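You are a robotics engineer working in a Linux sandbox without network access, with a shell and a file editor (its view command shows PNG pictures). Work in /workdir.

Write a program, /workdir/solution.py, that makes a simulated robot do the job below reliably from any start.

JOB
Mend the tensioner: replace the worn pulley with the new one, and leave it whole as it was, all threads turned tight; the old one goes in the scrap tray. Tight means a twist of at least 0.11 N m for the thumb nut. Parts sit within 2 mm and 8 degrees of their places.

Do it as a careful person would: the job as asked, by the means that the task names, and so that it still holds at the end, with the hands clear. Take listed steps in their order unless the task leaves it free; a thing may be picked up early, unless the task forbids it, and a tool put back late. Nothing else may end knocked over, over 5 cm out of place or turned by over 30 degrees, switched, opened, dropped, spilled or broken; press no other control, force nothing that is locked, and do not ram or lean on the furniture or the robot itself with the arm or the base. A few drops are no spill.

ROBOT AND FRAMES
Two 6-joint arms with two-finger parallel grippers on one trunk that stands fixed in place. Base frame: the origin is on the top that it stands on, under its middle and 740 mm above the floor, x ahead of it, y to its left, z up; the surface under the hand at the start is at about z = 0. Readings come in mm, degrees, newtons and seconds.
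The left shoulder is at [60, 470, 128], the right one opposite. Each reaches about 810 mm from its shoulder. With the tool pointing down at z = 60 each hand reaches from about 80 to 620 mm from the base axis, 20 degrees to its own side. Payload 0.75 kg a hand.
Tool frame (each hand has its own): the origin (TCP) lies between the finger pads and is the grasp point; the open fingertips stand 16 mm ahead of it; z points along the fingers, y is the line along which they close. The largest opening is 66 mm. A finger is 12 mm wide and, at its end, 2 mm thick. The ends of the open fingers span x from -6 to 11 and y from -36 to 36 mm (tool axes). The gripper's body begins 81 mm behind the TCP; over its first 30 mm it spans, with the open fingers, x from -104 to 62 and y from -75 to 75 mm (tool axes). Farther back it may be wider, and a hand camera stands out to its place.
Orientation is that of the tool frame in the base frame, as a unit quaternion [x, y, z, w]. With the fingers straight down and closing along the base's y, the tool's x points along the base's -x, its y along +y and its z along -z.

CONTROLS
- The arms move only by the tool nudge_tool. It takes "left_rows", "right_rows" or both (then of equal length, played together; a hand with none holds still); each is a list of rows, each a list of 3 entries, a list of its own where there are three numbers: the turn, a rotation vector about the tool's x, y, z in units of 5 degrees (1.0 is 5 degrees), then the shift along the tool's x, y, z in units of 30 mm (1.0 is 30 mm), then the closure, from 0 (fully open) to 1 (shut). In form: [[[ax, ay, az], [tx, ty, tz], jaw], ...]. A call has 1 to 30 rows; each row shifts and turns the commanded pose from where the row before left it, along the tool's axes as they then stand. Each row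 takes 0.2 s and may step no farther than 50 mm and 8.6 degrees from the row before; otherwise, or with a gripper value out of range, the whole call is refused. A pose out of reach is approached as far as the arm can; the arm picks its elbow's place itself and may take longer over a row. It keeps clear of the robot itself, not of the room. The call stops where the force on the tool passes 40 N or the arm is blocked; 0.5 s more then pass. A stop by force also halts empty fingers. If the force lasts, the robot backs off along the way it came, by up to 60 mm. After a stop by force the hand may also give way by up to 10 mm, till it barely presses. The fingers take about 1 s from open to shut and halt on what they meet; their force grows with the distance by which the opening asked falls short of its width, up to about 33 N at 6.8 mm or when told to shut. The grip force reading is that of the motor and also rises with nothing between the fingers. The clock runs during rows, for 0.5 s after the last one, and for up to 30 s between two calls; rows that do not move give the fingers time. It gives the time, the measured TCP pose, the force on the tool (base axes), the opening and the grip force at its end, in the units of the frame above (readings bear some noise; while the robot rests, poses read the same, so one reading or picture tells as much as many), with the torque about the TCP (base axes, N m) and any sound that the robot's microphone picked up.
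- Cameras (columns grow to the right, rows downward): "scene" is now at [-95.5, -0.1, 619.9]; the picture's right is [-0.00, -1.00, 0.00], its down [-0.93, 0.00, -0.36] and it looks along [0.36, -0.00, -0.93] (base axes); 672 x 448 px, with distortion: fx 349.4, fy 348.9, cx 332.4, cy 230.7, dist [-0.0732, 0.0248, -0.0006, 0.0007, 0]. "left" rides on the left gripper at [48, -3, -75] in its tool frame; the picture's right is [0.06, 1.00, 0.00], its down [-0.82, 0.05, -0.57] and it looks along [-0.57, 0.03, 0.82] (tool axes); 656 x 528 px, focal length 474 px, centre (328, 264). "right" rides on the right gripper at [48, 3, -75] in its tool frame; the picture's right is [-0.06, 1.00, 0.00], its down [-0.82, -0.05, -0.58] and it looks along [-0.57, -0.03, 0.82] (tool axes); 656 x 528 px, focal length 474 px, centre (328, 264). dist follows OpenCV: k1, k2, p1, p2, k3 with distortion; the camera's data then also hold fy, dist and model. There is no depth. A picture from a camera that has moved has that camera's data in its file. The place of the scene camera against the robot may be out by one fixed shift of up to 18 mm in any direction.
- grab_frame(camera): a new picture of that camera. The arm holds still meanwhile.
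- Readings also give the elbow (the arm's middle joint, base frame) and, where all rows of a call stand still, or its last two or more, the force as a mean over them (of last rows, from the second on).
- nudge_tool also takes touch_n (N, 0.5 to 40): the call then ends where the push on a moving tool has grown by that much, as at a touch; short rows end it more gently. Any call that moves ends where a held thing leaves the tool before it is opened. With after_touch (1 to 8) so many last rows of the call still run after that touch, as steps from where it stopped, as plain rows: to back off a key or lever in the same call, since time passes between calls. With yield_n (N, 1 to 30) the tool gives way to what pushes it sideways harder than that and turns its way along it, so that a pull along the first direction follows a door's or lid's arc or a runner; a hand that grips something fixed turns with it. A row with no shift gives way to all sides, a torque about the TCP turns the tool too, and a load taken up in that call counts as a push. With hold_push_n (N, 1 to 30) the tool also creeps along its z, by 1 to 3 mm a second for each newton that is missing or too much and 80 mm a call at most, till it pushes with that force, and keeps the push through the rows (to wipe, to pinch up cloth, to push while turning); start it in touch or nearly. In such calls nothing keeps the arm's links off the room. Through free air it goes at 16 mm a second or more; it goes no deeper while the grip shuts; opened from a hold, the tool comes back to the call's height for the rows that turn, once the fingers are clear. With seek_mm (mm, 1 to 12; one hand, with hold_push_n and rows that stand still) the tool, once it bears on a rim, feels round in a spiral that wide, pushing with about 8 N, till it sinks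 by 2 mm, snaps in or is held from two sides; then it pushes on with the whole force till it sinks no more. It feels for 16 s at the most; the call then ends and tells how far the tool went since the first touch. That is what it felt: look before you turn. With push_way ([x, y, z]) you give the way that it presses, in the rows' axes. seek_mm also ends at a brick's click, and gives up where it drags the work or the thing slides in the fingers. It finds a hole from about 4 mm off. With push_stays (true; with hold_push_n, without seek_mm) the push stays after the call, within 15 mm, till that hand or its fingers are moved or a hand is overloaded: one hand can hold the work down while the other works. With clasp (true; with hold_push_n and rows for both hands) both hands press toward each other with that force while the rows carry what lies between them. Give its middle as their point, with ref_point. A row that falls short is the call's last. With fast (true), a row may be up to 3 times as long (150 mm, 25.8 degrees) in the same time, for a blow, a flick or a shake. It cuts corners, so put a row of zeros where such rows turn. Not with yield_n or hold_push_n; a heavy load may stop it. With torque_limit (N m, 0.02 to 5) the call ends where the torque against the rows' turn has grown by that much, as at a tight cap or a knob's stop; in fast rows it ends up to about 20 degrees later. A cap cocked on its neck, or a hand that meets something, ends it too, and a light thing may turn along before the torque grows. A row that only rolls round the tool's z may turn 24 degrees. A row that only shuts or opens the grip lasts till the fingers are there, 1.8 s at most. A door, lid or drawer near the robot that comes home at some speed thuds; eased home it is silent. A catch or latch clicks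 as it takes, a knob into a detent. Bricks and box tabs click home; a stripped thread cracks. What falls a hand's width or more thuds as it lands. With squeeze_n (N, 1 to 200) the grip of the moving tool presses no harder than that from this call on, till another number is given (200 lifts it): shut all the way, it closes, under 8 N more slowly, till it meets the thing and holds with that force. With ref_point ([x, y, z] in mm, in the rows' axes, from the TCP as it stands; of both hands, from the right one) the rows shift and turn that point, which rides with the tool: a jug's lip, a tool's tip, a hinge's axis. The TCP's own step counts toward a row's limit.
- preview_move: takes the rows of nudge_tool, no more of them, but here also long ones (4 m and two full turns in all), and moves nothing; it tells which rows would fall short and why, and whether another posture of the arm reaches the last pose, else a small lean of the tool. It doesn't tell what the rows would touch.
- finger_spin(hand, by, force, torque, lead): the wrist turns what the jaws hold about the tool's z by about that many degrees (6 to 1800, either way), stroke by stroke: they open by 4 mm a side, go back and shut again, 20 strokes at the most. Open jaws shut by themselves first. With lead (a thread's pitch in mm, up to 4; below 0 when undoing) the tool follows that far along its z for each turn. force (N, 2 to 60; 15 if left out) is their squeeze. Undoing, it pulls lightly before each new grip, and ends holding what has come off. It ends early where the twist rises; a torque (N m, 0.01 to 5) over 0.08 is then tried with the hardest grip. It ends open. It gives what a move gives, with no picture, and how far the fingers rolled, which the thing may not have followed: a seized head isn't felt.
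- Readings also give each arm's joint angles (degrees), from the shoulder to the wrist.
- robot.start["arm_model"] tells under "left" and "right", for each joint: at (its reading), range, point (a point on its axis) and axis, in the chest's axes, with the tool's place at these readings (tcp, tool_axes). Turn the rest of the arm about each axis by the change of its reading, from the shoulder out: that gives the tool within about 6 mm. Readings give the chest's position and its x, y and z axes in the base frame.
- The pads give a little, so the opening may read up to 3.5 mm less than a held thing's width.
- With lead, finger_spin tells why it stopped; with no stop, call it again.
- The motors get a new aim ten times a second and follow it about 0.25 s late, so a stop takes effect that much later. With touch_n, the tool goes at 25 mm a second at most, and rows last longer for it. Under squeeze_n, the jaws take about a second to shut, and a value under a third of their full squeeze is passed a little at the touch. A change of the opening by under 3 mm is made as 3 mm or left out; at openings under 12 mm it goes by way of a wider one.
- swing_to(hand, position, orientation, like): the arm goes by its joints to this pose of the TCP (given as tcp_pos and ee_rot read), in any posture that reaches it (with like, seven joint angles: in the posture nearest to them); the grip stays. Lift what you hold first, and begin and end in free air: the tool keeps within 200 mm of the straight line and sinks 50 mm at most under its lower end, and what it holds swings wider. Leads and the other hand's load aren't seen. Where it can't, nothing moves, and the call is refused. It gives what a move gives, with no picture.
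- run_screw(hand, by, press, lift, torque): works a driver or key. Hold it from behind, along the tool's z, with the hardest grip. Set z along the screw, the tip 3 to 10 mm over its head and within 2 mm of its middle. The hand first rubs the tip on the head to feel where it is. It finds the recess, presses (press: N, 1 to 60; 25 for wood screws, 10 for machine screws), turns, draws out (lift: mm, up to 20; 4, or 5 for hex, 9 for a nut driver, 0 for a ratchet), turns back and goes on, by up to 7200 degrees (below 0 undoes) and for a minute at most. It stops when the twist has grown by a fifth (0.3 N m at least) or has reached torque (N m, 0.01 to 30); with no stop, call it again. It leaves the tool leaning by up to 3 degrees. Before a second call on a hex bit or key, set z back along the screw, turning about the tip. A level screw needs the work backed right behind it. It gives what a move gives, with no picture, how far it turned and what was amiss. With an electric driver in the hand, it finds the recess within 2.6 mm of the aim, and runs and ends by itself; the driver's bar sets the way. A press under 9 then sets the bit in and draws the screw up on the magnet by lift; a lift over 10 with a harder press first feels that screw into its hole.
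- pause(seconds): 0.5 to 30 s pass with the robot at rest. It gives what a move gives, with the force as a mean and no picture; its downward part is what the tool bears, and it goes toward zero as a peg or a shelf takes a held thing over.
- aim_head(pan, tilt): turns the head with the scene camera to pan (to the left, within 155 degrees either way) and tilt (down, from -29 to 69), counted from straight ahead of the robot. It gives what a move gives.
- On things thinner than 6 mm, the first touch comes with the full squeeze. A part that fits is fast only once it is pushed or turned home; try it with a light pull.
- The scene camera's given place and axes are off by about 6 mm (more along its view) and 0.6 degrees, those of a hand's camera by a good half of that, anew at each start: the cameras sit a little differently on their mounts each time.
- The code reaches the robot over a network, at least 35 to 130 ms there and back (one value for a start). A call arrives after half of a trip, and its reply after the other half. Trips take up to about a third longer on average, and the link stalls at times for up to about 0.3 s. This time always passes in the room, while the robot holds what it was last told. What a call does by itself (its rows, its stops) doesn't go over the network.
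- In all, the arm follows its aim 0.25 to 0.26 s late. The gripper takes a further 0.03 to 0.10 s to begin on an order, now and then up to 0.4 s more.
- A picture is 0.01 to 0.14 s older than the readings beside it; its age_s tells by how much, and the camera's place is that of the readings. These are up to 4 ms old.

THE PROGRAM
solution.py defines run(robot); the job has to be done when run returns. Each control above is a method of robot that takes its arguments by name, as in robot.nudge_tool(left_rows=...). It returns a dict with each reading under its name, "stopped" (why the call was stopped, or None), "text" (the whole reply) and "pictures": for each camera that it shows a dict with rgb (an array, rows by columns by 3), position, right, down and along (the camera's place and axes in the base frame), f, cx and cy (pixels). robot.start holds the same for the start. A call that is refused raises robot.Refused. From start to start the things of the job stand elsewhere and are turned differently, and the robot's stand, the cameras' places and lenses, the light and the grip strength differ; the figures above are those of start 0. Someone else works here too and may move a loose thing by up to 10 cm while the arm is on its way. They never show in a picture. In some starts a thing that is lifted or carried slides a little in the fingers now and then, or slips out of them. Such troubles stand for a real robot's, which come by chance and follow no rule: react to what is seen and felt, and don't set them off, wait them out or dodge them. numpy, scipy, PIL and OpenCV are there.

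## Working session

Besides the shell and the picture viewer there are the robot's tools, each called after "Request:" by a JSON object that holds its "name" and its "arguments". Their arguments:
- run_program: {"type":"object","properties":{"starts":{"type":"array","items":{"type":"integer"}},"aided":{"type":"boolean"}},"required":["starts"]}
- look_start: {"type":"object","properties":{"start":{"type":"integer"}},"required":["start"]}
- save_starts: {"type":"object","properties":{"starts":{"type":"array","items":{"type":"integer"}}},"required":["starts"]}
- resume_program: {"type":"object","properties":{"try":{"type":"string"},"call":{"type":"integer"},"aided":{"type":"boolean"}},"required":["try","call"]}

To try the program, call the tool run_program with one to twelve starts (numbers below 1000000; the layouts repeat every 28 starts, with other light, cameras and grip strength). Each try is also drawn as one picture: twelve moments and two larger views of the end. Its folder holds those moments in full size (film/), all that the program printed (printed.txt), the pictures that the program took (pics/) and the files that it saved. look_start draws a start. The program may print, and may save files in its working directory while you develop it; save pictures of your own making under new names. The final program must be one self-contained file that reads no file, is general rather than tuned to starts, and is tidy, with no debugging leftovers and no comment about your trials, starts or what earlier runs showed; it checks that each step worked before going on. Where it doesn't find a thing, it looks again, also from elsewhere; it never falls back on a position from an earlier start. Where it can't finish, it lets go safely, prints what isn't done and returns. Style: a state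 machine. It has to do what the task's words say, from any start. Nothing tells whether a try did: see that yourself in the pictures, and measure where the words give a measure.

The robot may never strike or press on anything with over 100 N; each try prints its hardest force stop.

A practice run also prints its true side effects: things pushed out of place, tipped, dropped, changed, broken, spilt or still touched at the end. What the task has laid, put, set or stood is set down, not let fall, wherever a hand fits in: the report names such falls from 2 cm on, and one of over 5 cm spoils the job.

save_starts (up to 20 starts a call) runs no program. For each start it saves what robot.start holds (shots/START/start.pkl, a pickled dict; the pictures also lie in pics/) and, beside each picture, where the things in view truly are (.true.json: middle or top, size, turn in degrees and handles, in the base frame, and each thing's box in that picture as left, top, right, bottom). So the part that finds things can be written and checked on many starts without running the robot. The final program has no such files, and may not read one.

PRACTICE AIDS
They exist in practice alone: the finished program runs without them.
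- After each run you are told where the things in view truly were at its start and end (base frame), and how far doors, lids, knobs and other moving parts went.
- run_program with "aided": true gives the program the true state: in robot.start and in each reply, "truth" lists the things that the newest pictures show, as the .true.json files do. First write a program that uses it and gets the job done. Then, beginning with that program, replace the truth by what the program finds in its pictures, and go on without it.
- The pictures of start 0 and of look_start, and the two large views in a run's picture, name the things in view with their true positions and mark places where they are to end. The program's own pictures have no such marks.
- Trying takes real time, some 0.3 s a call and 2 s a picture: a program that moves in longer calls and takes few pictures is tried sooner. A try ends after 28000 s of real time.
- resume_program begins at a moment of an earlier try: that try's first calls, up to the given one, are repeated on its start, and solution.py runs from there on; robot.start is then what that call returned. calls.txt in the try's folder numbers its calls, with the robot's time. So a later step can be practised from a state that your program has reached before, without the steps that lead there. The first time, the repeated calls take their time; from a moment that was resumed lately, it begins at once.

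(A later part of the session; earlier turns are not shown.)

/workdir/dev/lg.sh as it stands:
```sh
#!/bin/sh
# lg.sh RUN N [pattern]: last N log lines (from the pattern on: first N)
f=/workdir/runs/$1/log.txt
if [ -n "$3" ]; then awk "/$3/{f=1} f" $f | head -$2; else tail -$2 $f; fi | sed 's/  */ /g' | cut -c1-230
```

Request:
{"name": "run_program", "arguments": {"starts": [0,7,25,12,5,17], "aided": true}}

```text
start 0: the program ran to its end; ended at 785 s after 581 calls; force stops 0; side effects: none; picture: runs/021_start0/film.png
truly, at the start (base frame, mm): tensioner arm middle [174.0, 110.0, 33.0], turned -97.0 degrees; pulley middle [138.0, 294.0, 21.0], turned -103.0 degrees; pulley middle [170.0, 76.0, 45.0], turned -97.0 degrees; cage side plate middle [174.0, 110.0, 55.0], turned -97.0 degrees; thumb nut middle [178.0, 144.0, 64.0], turned -97.0 degrees; thumb nut middle [170.0, 76.0, 64.0], turned -97.0 degrees; worn pulley middle [178.0, 144.0, 45.0], turned -97.0 degrees; scrap tray top [150.0, -110.0, 4.0], turned -79.0 degrees; orange t-shirt middle [303.0, -500.0, 30.0], its own corners (two of the hem, then the upper outer ends) [[226.0, -479.0, 2.0], [292.0, -529.0, 5.0], [291.0, -586.0, 1.0], [248.0, -411.0, 1.0]], the middle of its top edge [402.0, -525.0, 9.0], 18% lying open; spare part board middle [138.0, 294.0, 12.0], turned -103.0 degrees
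truly, at the end (base frame, mm): tensioner arm middle [174.0, 110.0, 33.0], turned -97.0 degrees; pulley middle [178.0, 145.0, 45.0], turned -97.0 degrees; pulley middle [170.0, 77.0, 45.0], turned -97.0 degrees; cage side plate middle [174.0, 110.0, 55.0], turned -97.0 degrees; thumb nut middle [178.0, 144.0, 64.0], turned -153.0 degrees; thumb nut middle [170.0, 77.0, 64.0], turned -165.0 degrees; worn pulley middle [154.0, -114.0, 8.0], turned -168.0 degrees; scrap tray top [149.0, -111.0, 4.0], turned -79.0 degrees; orange t-shirt middle [303.0, -500.0, 30.0], its own corners (two of the hem, then the upper outer ends) [[226.0, -479.0, 2.0], [292.0, -529.0, 5.0], [291.0, -586.0, 1.0], [248.0, -411.0, 1.0]], the middle of its top edge [402.0, -525.0, 9.0], 18% lying open; spare part board middle [136.0, 294.0, 12.0], turned -103.0 degrees; scrap tray middle [149.0, -111.0, 13.0], turned -79.0 degrees; tensioner leaflet middle [390.0, 45.0, 133.0], turned -93.0 degrees
[785s c581] END

start 7: the program ran to its end; ended at 825 s after 612 calls; force stops 0; side effects: none; picture: runs/021_start7/film.png
truly, at the start (base frame, mm): tensioner arm middle [101.0, 101.0, 33.0], turned -89.0 degrees; pulley middle [152.0, 317.0, 21.0], turned -113.0 degrees; pulley middle [102.0, 67.0, 45.0], turned -89.0 degrees; cage side plate middle [101.0, 101.0, 55.0], turned -89.0 degrees; thumb nut middle [100.0, 135.0, 64.0], turned -89.0 degrees; thumb nut middle [102.0, 67.0, 64.0], turned -89.0 degrees; worn pulley middle [100.0, 135.0, 45.0], turned -89.0 degrees; scrap tray top [137.0, -104.0, 4.0], turned -87.0 degrees; orange t-shirt middle [303.0, -450.0, 30.0], its own corners (two of the hem, then the upper outer ends) [[226.0, -429.0, 2.0],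 [292.0, -479.0, 5.0], [291.0, -536.0, 1.0], [248.0, -361.0, 1.0]], the middle of its top edge [402.0, -475.0, 9.0], 18% lying open; spare part board middle [152.0, 317.0, 12.0], turned -113.0 degrees
truly, at the end (base frame, mm): tensioner arm middle [101.0, 101.0, 33.0], turned -89.0 degrees; pulley middle [101.0, 135.0, 45.0], turned -149.0 degrees; pulley middle [102.0, 67.0, 45.0], turned -89.0 degrees; cage side plate middle [101.0, 101.0, 55.0], turned -89.0 degrees; thumb nut middle [100.0, 135.0, 64.0], turned -158.0 degrees; thumb nut middle [102.0, 67.0, 64.0], turned -161.0 degrees; worn pulley middle [140.0, -103.0, 8.0], turned -26.0 degrees; scrap tray top [137.0, -104.0, 4.0], turned -87.0 degrees; orange t-shirt middle [303.0, -450.0, 30.0], its own corners (two of the hem, then the upper outer ends) [[226.0, -429.0, 2.0], [292.0, -479.0, 5.0], [291.0, -536.0, 1.0], [248.0, -361.0, 1.0]], the middle of its top edge [402.0, -475.0, 9.0], 18% lying open; spare part board middle [152.0, 316.0, 12.0], turned -113.0 degrees; tensioner leaflet middle [380.0, 60.0, 133.0], turned -78.0 degrees; scrap tray middle [137.0, -104.0, 13.0], turned -87.0 degrees
[485s c363] MOUNT: the side plate stands 2.5 mm too high
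[824s c612] END

start 25: the program ran to its end; ended at 853 s after 621 calls; force stops 0; side effects: none; picture: runs/021_start25/film.png
truly, at the start (base frame, mm): tensioner arm middle [147.0, -79.0, 33.0], turned -50.0 degrees; pulley middle [63.0, 133.0, 21.0], turned -65.0 degrees; pulley middle [169.0, -106.0, 45.0], turned -50.0 degrees; cage side plate middle [147.0, -79.0, 55.0], turned -50.0 degrees; thumb nut middle [125.0, -53.0, 64.0], turned -50.0 degrees; thumb nut middle [169.0, -106.0, 64.0], turned -50.0 degrees; worn pulley middle [125.0, -53.0, 45.0], turned -50.0 degrees; scrap tray top [157.0, -283.0, 4.0], turned -71.0 degrees; orange t-shirt middle [304.0, -600.0, 30.0], its own corners (two of the hem, then the upper outer ends) [[226.0, -579.0, 2.0], [292.0, -629.0, 5.0], [291.0, -686.0, 1.0], [248.0, -511.0, 1.0]], the middle of its top edge [402.0, -625.0, 9.0], 18% lying open; scrap tray middle [157.0, -283.0, 13.0], turned -71.0 degrees
truly, at the end (base frame, mm): tensioner arm middle [147.0, -80.0, 33.0], turned -50.0 degrees; pulley middle [125.0, -54.0, 45.0], turned -65.0 degrees; pulley middle [168.0, -106.0, 45.0], turned -50.0 degrees; bearing cover middle [168.0, -106.0, 51.0], turned -50.0 degrees; cage side plate middle [146.0, -79.0, 55.0], turned -50.0 degrees; thumb nut middle [125.0, -53.0, 64.0], turned -113.0 degrees; thumb nut middle [168.0, -106.0, 64.0], turned -106.0 degrees; worn pulley middle [158.0, -279.0, 8.0], turned -85.0 degrees; scrap tray top [156.0, -280.0, 4.0], turned -71.0 degrees; orange t-shirt middle [304.0, -600.0, 30.0], its own corners (two of the hem, then the upper outer ends) [[226.0, -579.0, 2.0], [292.0, -629.0, 5.0], [291.0, -686.0, 1.0], [248.0, -511.0, 1.0]],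 the middle of its top edge [402.0, -625.0, 9.0], 18% lying open; scrap tray middle [156.0, -280.0, 13.0], turned -71.0 degrees; spare part board middle [63.0, 133.0, 12.0], turned -65.0 degrees
[438s c299] PICK_UP: the bearing cover is not in sight
[459s c313] PICK_UP: the bearing cover is not in sight
[724s c536] MOUNT: the right hand does not get into place
[853s c621] END

start 12: the program ran to its end; ended at 927 s after 610 calls; force stops 0; side effects: none; picture: runs/021_start12/film.png
truly, at the start (base frame, mm): tensioner arm middle [148.0, 62.0, 33.0], turned -81.0 degrees; pulley middle [133.0, 248.0, 21.0], turned -97.0 degrees; pulley middle [153.0, 29.0, 45.0], turned -81.0 degrees; cage side plate middle [148.0, 62.0, 55.0], turned -81.0 degrees; thumb nut middle [142.0, 96.0, 64.0], turned -81.0 degrees; thumb nut middle [153.0, 29.0, 64.0], turned -81.0 degrees; worn pulley middle [142.0, 96.0, 45.0], turned -81.0 degrees; scrap tray top [131.0, -249.0, 4.0], turned -100.0 degrees; tensioner leaflet middle [363.0, 40.0, 133.0], turned -84.0 degrees; scrap tray middle [131.0, -249.0, 13.0], turned -100.0 degrees; spare part board middle [133.0, 248.0, 12.0], turned -97.0 degrees
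truly, at the end (base frame, mm): tensioner arm middle [148.0, 62.0, 33.0], turned -81.0 degrees; pulley middle [143.0, 95.0, 45.0], turned -110.0 degrees; pulley middle [153.0, 28.0, 45.0], turned -81.0 degrees; cage side plate middle [148.0, 62.0, 55.0], turned -81.0 degrees; thumb nut middle [142.0, 96.0, 64.0], turned -155.0 degrees; thumb nut middle [153.0, 28.0, 64.0], turned -153.0 degrees; worn pulley middle [131.0, -253.0, 8.0], turned -144.0 degrees; scrap tray top [131.0, -254.0, 4.0], turned -100.0 degrees; orange t-shirt middle [304.0, -550.0, 30.0], its own corners (two of the hem, then the upper outer ends) [[226.0, -529.0, 2.0], [292.0, -579.0, 5.0], [291.0, -636.0, 1.0], [248.0, -461.0, 1.0]], the middle of its top edge [402.0, -575.0, 9.0], 18% lying open; scrap tray middle [131.0, -254.0, 13.0], turned -100.0 degrees; spare part board middle [130.0, 248.0, 12.0], turned -97.0 degrees; tensioner leaflet middle [367.0, 35.0, 133.0], turned -85.0 degrees
[514s c339] PICK_UP: the side plate is not in sight
[927s c610] END

start 5: the program ran to its end; ended at 1218 s after 779 calls; force stops 0; side effects: none; picture: runs/021_start5/film.png
truly, at the start (base frame, mm): tensioner arm middle [163.0, -25.0, 33.0], turned -84.0 degrees; pulley middle [121.0, 265.0, 21.0], turned -107.0 degrees; pulley middle [166.0, -59.0, 45.0], turned -84.0 degrees; cage side plate middle [163.0, -25.0, 55.0], turned -84.0 degrees; thumb nut middle [159.0, 8.0, 64.0], turned -84.0 degrees; thumb nut middle [166.0, -59.0, 64.0], turned -84.0 degrees; worn pulley middle [159.0, 8.0, 45.0], turned -84.0 degrees; scrap tray top [137.0, -231.0, 4.0], turned -77.0 degrees; tensioner leaflet middle [390.0, -30.0, 133.0], turned -84.0 degrees; orange t-shirt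 middle [304.0, -550.0, 30.0], its own corners (two of the hem, then the upper outer ends) [[226.0, -529.0, 2.0], [292.0, -579.0, 5.0], [291.0, -636.0, 1.0], [248.0, -461.0, 1.0]], the middle of its top edge [402.0, -575.0, 9.0], 18% lying open; scrap tray middle [137.0, -231.0, 13.0], turned -77.0 degrees; spare part board middle [121.0, 265.0, 12.0], turned -107.0 degrees
truly, at the end (base frame, mm): tensioner arm middle [160.0, -32.0, 33.0], turned -86.0 degrees; pulley middle [157.0, 3.0, 45.0], turned -116.0 degrees; pulley middle [162.0, -66.0, 45.0], turned -86.0 degrees; bearing cover middle [162.0, -66.0, 51.0], turned -86.0 degrees; cage side plate middle [160.0, -31.0, 55.0], turned -86.0 degrees; thumb nut middle [158.0, 2.0, 64.0], turned 135.0 degrees; thumb nut middle [162.0, -66.0, 64.0], turned -148.0 degrees; worn pulley middle [141.0, -233.0, 8.0], turned -150.0 degrees; scrap tray top [142.0, -231.0, 4.0], turned -76.0 degrees; orange t-shirt middle [304.0, -550.0, 30.0], its own corners (two of the hem, then the upper outer ends) [[226.0, -529.0, 2.0], [292.0, -579.0, 5.0], [291.0, -636.0, 1.0], [248.0, -461.0, 1.0]], the middle of its top edge [402.0, -575.0, 9.0], 18% lying open; spare part board middle [119.0, 265.0, 12.0], turned -107.0 degrees; scrap tray middle [142.0, -231.0, 13.0], turned -76.0 degrees; tensioner leaflet middle [390.0, -30.0, 133.0], turned -84.0 degrees
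[131s c74] TAKE_OFF: the second thumb nut does not come off
[406s c259] SCRAP: the worn pulley is not in sight
[436s c273] PICK_UP: the worn pulley is not in sight
[467s c289] PICK_UP: the worn pulley is not in sight
[498s c305] PICK_UP: the worn pulley is not in sight
[531s c321] PICK_UP: the worn pulley is not in sight
[563s c337] PICK_UP: the worn pulley is not in sight
[597s c353] PICK_UP: the worn pulley is not in sight
[628s c369] PICK_UP: the worn pulley is not in sight
[852s c545] PICK_UP: the first thumb nut is not in sight
[876s c559] PICK_UP: the first thumb nut is not in sight
[899s c573] PICK_UP: the first thumb nut is not in sight
[1218s c779] END

start 17: the program ran to its end; ended at 651 s after 383 calls; force stops 0; side effects: none; picture: runs/021_start17/film.png
truly, at the start (base frame, mm): tensioner arm middle [186.0, 70.0, 33.0], turned -91.0 degrees; pulley middle [92.0, 264.0, 21.0], turned -98.0 degrees; pulley middle [186.0, 36.0, 45.0], turned -91.0 degrees; cage side plate middle [186.0, 70.0, 55.0], turned -91.0 degrees; thumb nut middle [187.0, 104.0, 64.0], turned -91.0 degrees; thumb nut middle [186.0, 36.0, 64.0], turned -91.0 degrees; worn pulley middle [187.0, 104.0, 45.0], turned -91.0 degrees; scrap tray top [152.0, -133.0, 4.0], turned -69.0 degrees; tensioner leaflet middle [386.0, -13.0, 133.0], turned -89.0 degrees; scrap tray middle [152.0, -133.0, 13.0], turned -69.0 degrees; spare part board middle [92.0, 264.0, 12.0], turned -98.0 degrees
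truly, at the end (base frame, mm): tensioner arm middle [186.0, 70.0, 33.0], turned -92.0 degrees; pulley middle [92.0, 264.0, 21.0], turned -98.0 degrees; pulley middle [185.0, 36.0, 45.0], turned -92.0 degrees; bearing cover middle [195.0, 264.0, 2.0], turned -77.0 degrees; bearing cover middle [185.0, 36.0, 51.0], turned -92.0 degrees; cage side plate middle [238.0, 306.0, 2.0], turned -42.0 degrees; thumb nut middle [210.0, 207.0, 7.0], turned -131.0 degrees; thumb nut middle [85.0, 124.0, 7.0], turned -156.0 degrees; worn pulley middle [153.0, -131.0, 8.0], turned -144.0 degrees; scrap tray top [150.0, -131.0, 4.0], turned -68.0 degrees; scrap tray middle [150.0, -131.0, 13.0], turned -68.0 degrees; tensioner leaflet middle [386.0, -13.0, 133.0], turned -89.0 degrees; spare part board middle [92.0, 264.0, 12.0], turned -98.0 degrees; orange t-shirt middle [304.0, -550.0, 30.0], its own corners (two of the hem, then the upper outer ends) [[226.0, -529.0, 2.0], [292.0, -579.0, 5.0], [291.0, -636.0, 1.0], [248.0, -461.0, 1.0]], the middle of its top edge [402.0, -575.0, 9.0], 18% lying open
[378s c251] SCRAP: the worn pulley is not in sight
[430s c277] PICK_UP: the worn pulley is not in sight
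[461s c291] PICK_UP: the worn pulley is not in sight
[492s c307] PICK_UP: the worn pulley is not in sight
[523s c321] PICK_UP: the worn pulley is not in sight
[553s c335] PICK_UP: the worn pulley is not in sight
[585s c351] PICK_UP: the worn pulley is not in sight
[620s c367] PICK_UP: the worn pulley is not in sight
[651s c383] PICK_UP: the worn pulley is not in sight
[651s c383] END
```

```bash
cd /workdir/runs; for s in 0 7 25 12 5; do echo "== $s"; awk '/STATE tighten/{f=1;print;next} /STATE/{f=0} f' 021_start$s/log.txt | grep -E "spin|STATE|gauge" | sed -E 's/.*spin \(([0-9]+), [0-9]\) .* rolled ([-0-9.]+) tq ([-0-9.]+) open ([0-9.]+).*/\1:\2\/\3\/\4/; s/.*STATE.*/|/; s/.*gauge.*(rise [-0-9.]+).*/\1/' | cut -c1-420| tr '\n' ' '; echo; done
```

```text
== 0
| 8:8.4/0.01/20.6 8:7.5/0.10/20.6 8:8.4/0.05/20.6 8:7.9/0.07/20.6 8:7.7/-0.03/20.6 8:8.2/0.07/20.6 8:8.0/0.04/20.6 8:8.1/0.04/20.6 8:7.8/0.01/20.6 8:8.0/0.01/20.6 8:8.2/0.09/20.6 8:7.8/0.08/20.3 8:7.8/0.11/20.3 8:8.2/0.07/20.3 8:8.1/0.01/20.3 8:7.7/0.12/20.3 8:8.3/0.09/20.3 8:7.6/0.13/20.3 8:7.7/0.13/20.3 8:8.2/0.20/20.3 3:3.0/0.21/20.3 3:2.6/0.23/20.3 3:3.3/0.26/20.3 3:2.5/0.30/20.3 3:2.8/0.33/20.6 3:3.0/0.32/20.6 rise -0.07 | 200:106.2/0.03/20.3 1:0.2/0.24/20.3 1:1.0/0.23/20.3 1:0.8/0.21/20.6 1:1.0/0.22/20.6 1:1.1/0.24/20.6 [777s c575 p118] finger_spin left {'hand': 'left', 'by': 40, 'lead': 1, 'torque': 0.2} {'fingers rolled': 40.0, 'strokes': 1} F [-0.4  0.8 -1.1] open 32.5 rise 0.35 
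== 7
| 8:7.0/0.15/20.6 8:8.5/0.14/20.7 8:7.3/0.16/20.9 3:3.1/0.24/20.9 3:3.2/0.16/21.0 3:3.2/0.06/20.7 3:3.0/0.07/20.3 3:3.1/0.05/20.2 3:2.6/0.08/20.0 rise -0.16 | 200:100.8/0.08/18.3 1:0.6/0.07/18.3 1:0.8/0.15/18.3 1:0.6/0.17/18.3 1:1.7/0.06/17.4 1:0.5/0.13/17.4 [816s c606 p126] finger_spin left {'hand': 'left', 'by': 40, 'lead': 1, 'torque': 0.2} {'stopped': 'the twist at the wrist rose to the torque asked for', 'fingers rolled': 24.0, 'strokes': 2} F [-0.5 -1.3  0.4] open 28.0 rise 0.25 
== 25
| 8:7.6/0.04/20.4 8:8.4/-0.00/20.4 8:7.9/0.00/20.4 8:8.3/0.00/20.4 8:7.7/0.10/20.4 8:7.3/0.18/20.4 3:3.3/0.21/20.4 3:3.1/0.19/20.4 3:2.5/0.22/20.4 3:3.1/0.22/20.4 3:3.0/0.22/20.4 3:3.1/0.24/20.6 rise 0.37 | 200:44.0/0.04/20.3 1:0.3/0.12/20.3 1:1.0/0.16/20.3 1:0.8/0.13/20.3 1:1.3/0.14/20.4 1:0.8/0.11/20.4 [844s c615 p135] finger_spin right {'hand': 'right', 'by': 40, 'lead': 1, 'torque': 0.2} {'fingers rolled': 40.0, 'strokes': 1} F [ 0.2  0.1 -0.7] open 32.3 rise 0.14 
== 12
| 8:7.7/0.04/21.1 8:7.7/0.04/21.1 8:7.8/0.05/21.1 8:7.9/0.11/21.3 8:8.4/-0.02/20.7 8:7.8/0.05/20.3 8:7.6/0.16/20.3 3:2.7/0.15/20.3 3:2.7/0.19/20.3 3:3.7/0.03/20.1 3:2.6/0.11/19.8 3:3.3/0.11/19.4 3:2.7/0.07/19.2 rise -0.06 | 200:46.4/0.07/20.3 1:0.7/0.02/20.3 1:0.9/0.05/20.3 1:1.1/0.12/20.3 1:1.0/0.12/20.3 1:0.8/0.10/20.3 [917s c604 p126] finger_spin left {'hand': 'left', 'by': 40, 'lead': 1, 'torque': 0.2} {'fingers rolled': 40.0, 'strokes': 1} F [-0.4  1.1 -1.6] open 32.7 rise 0.41 
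== 5
| 8:7.5/0.07/20.2 8:7.6/0.18/20.2 3:2.8/0.18/20.2 3:3.4/0.18/20.2 3:2.6/0.24/20.5 3:3.0/0.23/20.5 3:3.1/0.19/20.5 3:3.2/0.18/20.5 rise 0.22 | 200:50.4/0.01/20.2 1:0.2/0.09/20.2 1:0.9/0.14/20.2 1:0.8/0.19/20.2 1:1.1/0.18/20.2 1:0.7/0.20/20.2 [1210s c773 p187] finger_spin right {'hand': 'right', 'by': 40, 'lead': 1, 'torque': 0.2} {'fingers rolled': 40.0, 'strokes': 1} F [-0.5 -3.6 -0.8] open 32.6 rise 0.11 
```

```bash
cd /workdir/runs; grep -ih "sound\|crack\|thud\|click" 021_*/log.txt | cut -c1-200 | head; grep -h "FAIL\|detect" 021_start{25,12}/log.txt | sed 's/  */ /g' | cut -c1-170;  grep -h "FAIL\|detect" 021_start5/log.txt | sed 's/  */ /g' | cut -c1-170 | sed -n '1,5p;25,36p'; grep -h "FAIL\|detect" 021_start17/log.txt | sed 's/  */ /g' | cut -c1-170 | head -8;  ../dev/lg.sh 021_start5 9 "STATE scrap"; ../dev/lg.sh 021_start17 9 "STATE scrap"; ../dev/lg.sh 021_start12 8 "STATE scrap"; ../dev/lg.sh 021_start0 8 "STATE scrap"
```

```text
[438s c299 p69] FAIL locate the bearing cover is not in sight bearin:0.60/63
[444s c304 p70] detect bearing cover [ -21.66 -245.76 2.09] True [ -22.79 -243.77 -3.92] 5 [ 1. 65.]
[451s c307 p71] detect bearing cover [ -22.79 -243.77 -3.92] True [ -23.45 -245.53 -4.35] 4 [ 1. 64.]
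[459s c313 p73] FAIL locate the bearing cover is not in sight bearin:0.60/63
[465s c318 p74] detect bearing cover [ -22.39 -243.23 -4.35] True [ -22.53 -243.8 -3.63] 5 [ 1. 64.]
[471s c321 p75] detect bearing cover [ -22.53 -243.8 -3.63] True [ -23.01 -245.57 -4.1 ] 5 [ 1. 64.]
[514s c339 p78] FAIL locate the side plate is not in sight side p:0.64/152
[522s c344 p79] detect side plate [248.71 322.79 3.67] True [249.67 321.47 0. ] 0 [ 1. 164.]
[538s c347 p80] detect side plate [249.67 321.47 0. ] True [249.67 321.91 -0.2 ] 0 [ 1. 168.]
[406s c259 p57] FAIL locate the worn pulley is not in sight worn p:0.39/271
[412s c264 p58] detect worn pulley [ 144.83 -218.85 8.9 ] True [ 146.48 -220.21 2.46] 0 [ 0.93 289. ]
[423s c267 p59] detect worn pulley [ 146.48 -220.21 2.46] True [ 145.56 -221.08 2.49] 1 [ 0.9 289. ]
[436s c273 p61] FAIL locate the worn pulley is not in sight worn p:0.65/288
[443s c278 p62] detect worn pulley [ 146.57 -220.63 2.49] True [ 146.36 -220.59 2.87] 0 [ 0.92 289. ]
[852s c545 p140] FAIL locate the first thumb nut is not in sight first :0.23/80
[858s c550 p141] detect first thumb nut [ 228.42 -143.82 0.38] True [239.42 -77.13 0.75] 1 [ 1. 80.]
[864s c553 p142] detect first thumb nut [239.42 -77.13 0.75] True [240.65 -77.35 2.94] 5 [ 0.9 80. ]
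[876s c559 p144] FAIL locate the first thumb nut is not in sight first :0.55/80
[884s c564 p145] detect first thumb nut [239.27 -78.2 2.93] True [239.38 -77.07 1.16] 0 [ 1. 80.]
[890s c567 p146] detect first thumb nut [239.38 -77.07 1.16] True [241.14 -77.08 2.96] 5 [ 0.9 80. ]
[899s c573 p148] FAIL locate the first thumb nut is not in sight first :0.47/80
[905s c578 p149] detect first thumb nut [239.71 -78.31 2.95] True [239.15 -76.82 0.99] 0 [ 1. 80.]
[912s c581 p150] detect first thumb nut [239.15 -76.82 0.99] True [240.56 -76.54 1.74] 3 [ 0.9 80. ]
[378s c251 p52] FAIL locate the worn pulley is not in sight worn p:0.62/196
[408s c268 p58] detect worn pulley [ 154.22 -133.88 7.76] True [ 154.53 -130.45 2.38] 1 [ 0.89 289. ]
[418s c271 p59] detect worn pulley [ 154.53 -130.45 2.38] True [ 153.83 -131.09 2.82] 0 [ 0.88 289. ]
[430s c277 p61] FAIL locate the worn pulley is not in sight worn p:0.58/287
[437s c282 p62] detect worn pulley [ 154.41 -130.26 2.81] True [ 154.43 -130.7 2.7 ] 0 [ 0.9 289. ]
[448s c285 p63] detect worn pulley [ 154.43 -130.7 2.7 ] True [ 153.76 -130.93 2.29] 0 [ 0.87 289. ]
[461s c291 p65] FAIL locate the worn pulley is not in sight worn p:0.60/287
[467s c296 p66] detect worn pulley [ 154.64 -129.94 2.3 ] True [ 154.39 -130.47 2.17] 1 [ 0.87 289. ]
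[391s c248 p54] STATE scrap worn pulley right
[395s c251 p55] locate scrap tray [ 143.19 -218.64 -0.08] [ 2.27 1.67 -0.08 -0.55 -0.38 0.72] worn p:0.13/259 scrap :0.98/58
[397s c253 p56] locate scrap tray [ 142.91 -219.09 -0.11] [-0.28 -0.44 -0.02 0.43 0.35 -0.5 ] worn p:0.10/263 scrap :1.00/67
[401s c255 p56] touch True 4.0->4.1 [-1.8 -4.7 13.4]
[403s c257 p56] jaws (63,) 63.0 [-1. 1.1 -0.6]
[406s c259 p57] FAIL locate the worn pulley is not in sight worn p:0.39/271
[406s c259 p57] !! SCRAP: the worn pulley is not in sight
[406s c259 p57] STATE recover worn pulley right
[409s c261 p57] STATE search worn pulley right
[362s c239 p49] STATE scrap worn pulley left
[366s c242 p50] locate scrap tray [ 152.3 -132.94 -0.02] [ 0.28 2.73 -0.02 0.44 -0.28 -0.11] worn p:0.14/154 scrap :1.00/61
[368s c244 p51] locate scrap tray [ 152.78 -133.71 -0.04] [ 0.48 -0.77 -0.02 -0.05 -0.15 0.15] worn p:0.14/155 scrap :1.00/57
[373s c247 p51] touch True 7.2->7.0 [ 0.7 -2.2 7.7]
[375s c249 p51] jaws (63,) 62.6 [-0.8 2.5 2.7]
[378s c251 p52] FAIL locate the worn pulley is not in sight worn p:0.62/196
[378s c251 p52] !! SCRAP: the worn pulley is not in sight
[378s c251 p52] STATE recover worn pulley left
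[381s c253 p52] STATE search worn pulley left
[408s c252 p54] STATE scrap worn pulley right
[414s c255 p55] locate scrap tray [ 144.72 -251.39 -0.01] [ 2.74 5.08 -0.01 -0.12 0.04 0.47] worn p:0.07/229 scrap :1.00/58
[416s c257 p56] locate scrap tray [ 140.55 -250.43 0.05] [-4.17 0.96 0.05 0.07 0.2 -0.06] worn p:0.08/253 scrap :1.00/76
[420s c259 p56] touch True 5.9->5.8 [-1.3 -2.1 15. ]
[423s c261 p56] jaws (63,) 63.1 [-0.5 1.4 4.5]
[425s c263 p57] locate worn pulley [ 140.61 -254.62 6.82] [-0.05 -4.35 -0.03 0.12 0.9 0.84] worn p:0.69/274
[425s c263 p57] locate scrap tray [ 141.34 -255.65 0.05] [ 0.8 -5.22 0. -0.07 -0.14 0.09] worn p:0.69/274 scrap :1.00/101
[429s c264 p57] STATE pick_up new pulley left
[345s c230 p49] STATE scrap worn pulley left
[349s c233 p50] locate scrap tray [139.46 -97.7 -0.02] [ 3.11 3.03 -0.02 0.25 -0.46 -0.3 ] worn p:0.08/238 scrap :0.97/67
[352s c235 p51] locate scrap tray [139.09 -98.39 -0.05] [-0.37 -0.69 -0.02 -0.16 -0.17 0.39] worn p:0.12/242 scrap :1.00/82
[356s c238 p51] touch True 5.3->5.4 [0.1 0.4 8.8]
[358s c240 p51] jaws (63,) 63.0 [-2.4 7.9 -0.4]
[360s c242 p52] locate worn pulley [ 144.17 -100.33 6.35] [ 3.34 -1.5 -0.03 0.99 -0.52 -13.28] worn p:0.69/242
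[360s c242 p52] locate scrap tray [138.97 -98.79 -0.1 ] [-0.12 -0.4 -0.05 -0.13 -0.02 0. ] worn p:0.69/242 scrap :1.00/114
[360s c242 p52] STATE pick_up new pulley left
```

```bash
cd /workdir; wc -l dev/src/*.py; ls runs | tail -20
```

```text
   83 dev/src/a_geom.py
  154 dev/src/b_shapes.py
  206 dev/src/c_view.py
  101 dev/src/d_scene.py
  316 dev/src/e_arm.py
  278 dev/src/f_work.py
  419 dev/src/g_job.py
 1557 total
016_start7
017_start0
018_start0
018_start25
018_start3
018_start7
019_start0
019_start12
019_start25
019_start7
020_start0
020_start12
020_start25
020_start7
021_start0
021_start12
021_start17
021_start25
021_start5
021_start7
```

```bash
cd /workdir; cat dev/src/g_job.py
```

```text
# ---------------------------------------------------------------- the job

THREAD = 6.0        # a thumb nut is free after this many turns, of 1 mm each
STROKE = 310.0      # the wrist's roll for one grip of a nut
TWIST = 0.2         # N m with which the nuts are tightened
SQUEEZE = 18.0      # N
PATIENCE = 8        # troubles that are put up with for any one part


class State(Enum):
    SURVEY = auto()
    CHOOSE = auto()
    UNSCREW = auto()
    TAKE_OFF = auto()
    SET_ASIDE = auto()
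    SCRAP = auto()
    PICK_UP = auto()
    MOUNT = auto()
    SCREW_DOWN = auto()
    TIGHTEN = auto()
    INSPECT = auto()
    RECOVER = auto()
    SEARCH = auto()
    GIVE_UP = auto()
    DONE = auto()


class Job(Workbench):
    """The state machine: each state is the method of its name and returns the next state."""

    def __init__(self, robot):
        super().__init__(robot)
        self.arm, self.part, self.missing = self.left, None, None
        self.troubles = Counter()

    def run(self, state=State.SURVEY):
        while state is not State.DONE:
            try:
                state = getattr(self, state.name.lower())()
            except Trouble as trouble:
                print(f"{state.name}: {trouble}")
                if isinstance(trouble, Missing):
                    self.missing = trouble.body
                self.troubles[self.part] += 1
                state = State.RECOVER if self.troubles[self.part] <= PATIENCE else State.GIVE_UP

    def open_tasks(self):
        """What is left to do, in order: each part with the state that brings it to its place."""
        self.assembly()
        stack = [self.cover, self.plate, *self.nuts]
        tasks = [(part, State.SET_ASIDE) for part in stack[::-1]
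                 if self.worn.mounted and (part is self.arm.held or part.place[2] > 15)]
        if not self.worn.scrapped:
            tasks.append((self.worn, State.SCRAP))
        for part in (self.spare, *stack):
            seated = part.tight if part.shape is NUT else part.rise < 1.2
            if self.worn.mounted or not (part.mounted and seated):
                tasks.append((part, State.MOUNT))
        return tasks

    def farthest(self, arm):
        """The longest reach that the part in hand asks of that arm."""
        goal = self.tray.frame if self.part is self.worn else self.seat(self.part)
        return max(arm.distance_to(self.part.place), arm.distance_to(goal[:3, 3]))

    def engage(self, arm):
        """Makes this the working arm, with the other one out of its way."""
        self.rest(self.right if arm is self.left else self.left)
        self.arm = arm
        if not arm.calibrated:
            self.calibrate(arm)

    # ---- states

    def survey(self):
        for arm in self.arms:
            arm.relax()
        self.map_table()
        self.spare.frame = self.board.frame @ shift(z=17)
        return State.CHOOSE

    def choose(self):
        tasks = self.open_tasks()
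        if not tasks:
            return State.INSPECT
        self.part, goal = tasks[0]
        if self.arm.held:
            return goal
        self.engage(min(self.arms, key=lambda arm: self.farthest(arm) - 25 * (arm is self.arm)))
        if not self.part.mounted:
            return State.PICK_UP
        if self.part.shape is NUT and goal is State.MOUNT:
            return State.SCREW_DOWN
        return State.UNSCREW if self.part.threaded else State.TAKE_OFF

    def unscrew(self):
        arm, nut = self.arm, self.part
        self.come_to_nut(-STROKE / 2)
        idle = 0
        while idle < 3:
            before = nut.rise
            self.grip_nut(SQUEEZE if before > 0.5 and not idle else 200)
            arm.spin(-STROKE)
            nut.tight = False
            nut.rise = min(before + STROKE / 360, THREAD)
            last = before > THREAD - 0.4
            self.release_nut(0 if last else -STROKE / 2)
            if last and nut.rise > THREAD - 0.6:
                nut.threaded = False
                return State.TAKE_OFF
            if last:
                break
            idle = idle + 1 if nut.rise < before + 0.3 else 0
        nut.threaded = nut.rise < THREAD - 1.5
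        raise Trouble(f"the {nut.name} does not rise")

    def take_off(self):
        arm, part = self.arm, self.part
        self.grasp(lambda doubt: self.gauge_part(self.sight(arm, doubt)))
        start = part.rise
        arm.move(shift(z=7) @ arm.frame, pace=5, free=False)
        if self.height_over_seat() < start + 1.5:
            arm.move(shift(z=9) @ arm.frame, pace=5, free=False)
        self.sight(arm)
        if self.height_over_seat() < start + 1.5:
            self.let_go(mounted=True)
            part.threaded = part.shape is NUT
            raise Trouble(f"the {part.name} does not come off")
        arm.move(self.hand_at_seat(STUD_TOP + 10 - part.seat[2, 3]), pace=7, free=False)
        if part.place[2] < STUD_TOP + 2:
            raise Trouble(f"the {part.name} sticks on its stud")
        return State.CHOOSE

    def set_aside(self):
        arm, part = self.arm, self.part
        places, costs = self.free_places(arm, part)
        place = places[self.best_hand(arm, part, [place @ inverse(arm.grip) for place in places], costs)]
        self.travel(arm, shift(z=22) @ place @ inverse(arm.grip))
        self.view_from(arm)
        self.set_down(place)
        return State.CHOOSE

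    def scrap(self):
        arm, part, tray = self.arm, self.part, self.tray
        turned = bearing(inverse(arm.grip)[:, 1])
        yaws = range(0, 360, 15)
        places = [upright((0, 0, 4), yaw - turned) for yaw in yaws]
        place = places[self.best_hand(arm, part, [tray.frame @ place @ inverse(arm.grip) for place in places],
                                      [2.5 * heading(yaw)[1] ** 2 for yaw in yaws])]
        self.travel(arm, self.above(tray.frame @ place @ inverse(arm.grip)))
        self.locate(self.view_from(arm), tray)
        arm.move(shift(z=36) @ tray.frame @ place @ inverse(arm.grip))
        self.locate(self.view_from(arm), tray)
        view = self.set_down(tray.frame @ place, 70)
        self.locate(view, tray)
        part.scrapped = slab(40, 25)(apply(inverse(tray.frame), part.place)) < 0
        return State.CHOOSE

    def pick_up(self):
        arm, part = self.arm, self.part
        self.grasp(lambda doubt: self.locate(arm.view(), part))
        arm.move(shift(z=14) @ arm.frame, pace=7, free=False)
        self.view_from(arm)
        return State.CHOOSE

    def mount(self):
        arm, part = self.arm, self.part
        top, bottom = STUD_TOP - part.seat[2, 3], THREAD if part.shape is NUT else 0
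        yaws, part.yaw = (0, 180) if part is self.plate else range(0, 360, 15), 0
        hands = [self.seat(part, bottom) @ upright((0, 0, 0), yaw) @ inverse(arm.grip) for yaw in yaws]
        part.yaw = yaws[self.best_hand(arm, part, hands)]
        self.travel(arm, self.hand_at_seat(top + 16))
        for attempt in range(7):
            self.sight(arm)
            if not arm.sure or tilt(self.hand_at_seat(top)) > 20 + self.pitch():
                self.troubles[part] += 1
                return State.SET_ASIDE if self.troubles[part] <= PATIENCE else State.GIVE_UP
            arm.move(self.hand_at_seat(top + 5), pace=6)
            aside = shift(*0.6 * (attempt > 2) * heading(90 * attempt))
            for miss in (0.45, 0.55, 0.65):
                self.sight(arm)
                tolerance = [miss, miss, 2.5, 2, 2, 0.8 if part is self.plate else 8]
                if not arm.align(aside @ self.hand_at_seat(top), tolerance, drop=3.5):
                    break
            gap = self.height_over_seat() - top
            arm.touch_down(gap + 2.4, gap)
            self.sight(arm)
            if arm.sure and self.on_stud():
                break
            arm.move(shift(z=10) @ arm.frame, pace=5, free=False)
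        else:
            raise Trouble(f"the {part.name} does not go over its stud")
        if self.height_over_seat() > bottom + 1:
            arm.move(self.hand_at_seat(bottom + 0.5), pace=5, free=False)
            arm.touch_down(5, 1)
        self.let_go(mounted=True)
        if part.shape is not NUT:
            arm.move(self.above(arm.frame), pace=14)
        self.gauge_part(self.sight(arm), top)
        if part.rise > bottom + 1.2:
            raise Trouble(f"the {part.name} stands {part.rise - bottom:.1f} mm too high")
        return State.CHOOSE

    def screw_down(self):
        arm, nut = self.arm, self.part
        self.come_to_nut(STROKE / 2)
        idle = 0
        while nut.rise > 0.6:
            before = nut.rise
            angle = min(STROKE, (before - 0.3) * 360)
            self.grip_nut(10)
            if before > THREAD - 0.6:
                arm.touch_down(2)
            arm.spin(angle, torque_limit=TWIST)
            nut.rise = before - angle / 360
            self.release_nut(STROKE / 2)
            nut.threaded = nut.rise < THREAD - 0.6
            idle = idle + 1 if nut.rise > before - 0.2 else 0
            if idle > 3:
                raise Trouble(f"the {nut.name} does not run down")
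        return State.TIGHTEN

    def tighten(self):
        arm, nut = self.arm, self.part
        self.grip_nut(SQUEEZE)
        nut.tight = True
        self.release_nut(0)
        return State.CHOOSE

    def inspect(self):
        for arm in self.arms:
            self.rest(arm)
        return State.DONE

    def recover(self):
        """Brings the hand into free air, and finds out whether it still holds its part."""
        arm = self.arm
        arm.relax()
        if arm.held and arm.opening < 0.7 * arm.held.shape.width:
            arm.held, self.missing = None, arm.held
        if arm.held and self.on_stud():
            self.let_go(mounted=True)
        if not arm.held and arm.jaw == 1:
            arm.set_jaws(arm.opening + 14)
        arm.move(self.above(arm.frame), pace=14)
        if self.scene is None:
            return State.SURVEY
        return State.SEARCH if self.missing else State.CHOOSE

    def search(self):
        if self.missing in self.parts:
            self.part = self.missing
            self.part.mounted = self.part.scrapped = False
            if not any(self.spot_part(spot) for spot in self.likely_spots()):
                raise Missing(self.part)
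        else:
            self.map_table()
        self.missing = None
        return State.CHOOSE

    def give_up(self):
        return State.DONE

    # ---- steps that the states share

    def hand_at_seat(self, rise):
        return self.seat(self.part, rise) @ inverse(self.arm.grip)

    def height_over_seat(self):
        return self.part.place[2] - self.part.seat[2, 3]

    def on_stud(self):
        part = self.part
        found = inverse(self.seat(part)) @ part.frame
        askew = part is self.plate and abs(wrap(bearing(found[:, 0]), 180)) > 3
        return part.place[2] < STUD_TOP - 1.7 and tilt(found) < 10 and length(found[:2, 3]) < 1.8 and not askew

    def likely_spots(self):
        """Where to look for a lost part: where it last was, then wherever the scene camera shows something."""
        last = self.part.place
        yield last
        self.map_table()
        spots = [*self.scene.strays(self.others(self.part)), self.board.place, self.tray.place,
                 *apply(self.base.frame, [(-50, 0, 0), (50, 0, 0)])]
        yield from sorted(spots, key=lambda spot: length(spot[:2] - last[:2]))[:6]

    def spot_part(self, spot):
        """Looks at the spot from several sides, until two views agree on how the part lies."""
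        self.engage(min(self.arms, key=lambda arm: arm.distance_to(spot) - 60 * (arm is self.arm)))
        arm, part, sightings = self.arm, self.part, []
        arm.widen(Arm.WIDEST)
        for turned in (0, 110, -110):
            yaw = arm.bearing_to(spot) + turned
            hand = downward(np.r_[spot[:2], 115] - 20 * heading(yaw), yaw)
            if not arm.reaches(hand) or self.crowding(hand, part) > 3:
                continue
            self.travel(arm, hand)
            if self.detect(arm.view(), part, spot):
                if any(length(part.place - place) < 6 for place in sightings):
                    part.mounted = self.on_stud()
                    part.rise = max(self.height_over_seat(), 0) * part.mounted
                    return True
                spot = part.place
                sightings.append(spot)
        return False

    def gauge_part(self, view, span=2):
        if not self.gauge(view, self.part, span):
            raise Missing(self.part)

    def pitch(self):
        """How far the hand has to lean for the longest reach with this part."""
        return np.degrees(np.arcsin(np.clip((self.farthest(self.arm) - 540) / 216, 0, 0.55)))

    def grips(self):
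        """The hand poses, in the part's axes, in which it can be held."""
        shape = self.part.shape
        step = {0: 15, 60: 30, 180: 180}[shape.period]
        height, ahead = (3.5, 2.0) if shape is NUT else (1.0, 3.7)
        lean = pose(turn([0, -self.pitch(), 0])) @ shift(x=-ahead)
        return [downward((0, 0, height), yaw) @ lean for yaw in range(0, 360, step)]

    def grasp(self, look):
        """Takes hold of the part, looking at it anew at each stage of the way down."""
        arm, part = self.arm, self.part
        arm.widen(part.shape.width + 16)
        if not part.mounted:
            self.look_from_above(part.place, lambda: look(12))
        for _ in range(4):
            grips = self.grips()
            grip = grips[self.best_hand(arm, part, [part.frame @ grip for grip in grips])]
            hover = max(STUD_TOP + 10 - part.place[2] if part.mounted else 0, 20)
            planned = part.frame
            if length((arm.frame - planned)[:2, 3]) < 40 and not part.mounted:
                arm.move(shift(z=hover) @ part.frame @ grip)
            else:
                self.travel(arm, shift(z=hover) @ part.frame @ grip)
            look(3)
            if length(twist_between(planned, part.frame)) < 4:
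                break
        arm.move(shift(z=2) @ part.frame @ grip, pace=8)
        look(3)
        if part.shape is NUT or part.shape is COVER and part.mounted:
            arm.align(part.frame @ grip, [1.3, 1.3, 1.5 if part.shape is NUT else 0.6, 1.5, 1.5, 5])
        else:
            arm.align(part.frame @ grip, [1.2, 1.2, 3, 1.5, 1.5, 2.5], drop=2)
            gap = (arm.frame - part.frame @ grip)[2, 3] + 1
            arm.touch_down(gap + 1, gap)
        arm.set_jaws(0)
        if not -3.5 < arm.opening - part.shape.width < 1.5:
            arm.set_jaws(part.shape.width + 16)
            raise Trouble(f"the fingers missed the {part.name}")
        part.mounted = False
        arm.held, arm.grip = part, inverse(arm.frame) @ part.frame
        arm.grip[1, 3] = 0

    def look_from_above(self, place, look):
        arm = self.arm
        ahead = arm.bearing_to(place)
        hands = [downward((*place[:2], max(CARRY - 15, place[2] + 50)), ahead + turned)
                 @ pose(turn([0, -self.pitch(), 0])) @ shift(x=15) for turned in range(-150, 151, 30)]
        self.travel(arm, hands[self.best_hand(arm, self.part, hands)])
        return look()

    def let_go(self, mounted=False):
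        arm, part = self.arm, self.part
        arm.held = None
        part.mounted, part.rise = mounted, max(self.height_over_seat(), 0) if mounted else 0
        arm.set_jaws(min(part.shape.width + 16, 63))

    def set_down(self, place, retreat=35):
        """Lowers the held part until it rests, lets go, and looks at how it lies."""
        arm, part = self.arm, self.part
        arm.move(shift(z=2) @ place @ inverse(arm.grip), pace=8, free=False)
        if not arm.touch_down(14):
            raise Trouble(f"the {part.name} finds nothing to rest on")
        self.let_go()
        part.frame = upright(part.place, bearing(part.frame[:, 0]))
        arm.move(shift(z=retreat) @ arm.frame, pace=16)
        view = arm.view()
        self.locate(view, part)
        return view

    def hand_on_nut(self, roll, lift=0):
        place = self.seat(self.part)[:3, 3]
        return downward(place + [0, 0, 4.5 + lift], self.arm.bearing_to(place) + roll)

    def come_to_nut(self, roll):
        arm = self.arm
        arm.widen(38)
        if length((arm.frame - self.hand_on_nut(roll))[:3, 3]) > 4 or tilt(arm.frame) > 4:
            for _ in range(4):
                self.travel(arm, self.hand_on_nut(roll, 22))
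                self.gauge_part(self.sight(arm), THREAD)
                if length((arm.frame - self.hand_on_nut(roll))[:2, 3]) < 4:
                    break
            arm.move(self.hand_on_nut(roll), pace=8, free=False)
        else:
            arm.spin(arm.roll(arm.frame) - roll)
        self.gauge_part(self.sight(arm))

    def grip_nut(self, force):
        arm = self.arm
        arm.align(self.hand_on_nut(arm.roll(arm.frame)), [1, 1, 2, 1.5, 1.5, 10])
        arm.set_jaws(0, force)
        if abs(arm.opening - 20.5) > 2:
            arm.set_jaws(38)
            raise Trouble(f"the fingers missed the {self.part.name}")

    def release_nut(self, roll):
        """Opens, rolls back for the next stroke and measures the nut's height."""
        arm = self.arm
        arm.set_jaws(34)
        arm.spin(arm.roll(arm.frame) - roll)
        self.gauge_part(self.sight(arm))


def run(robot):
    Job(robot).run()
```

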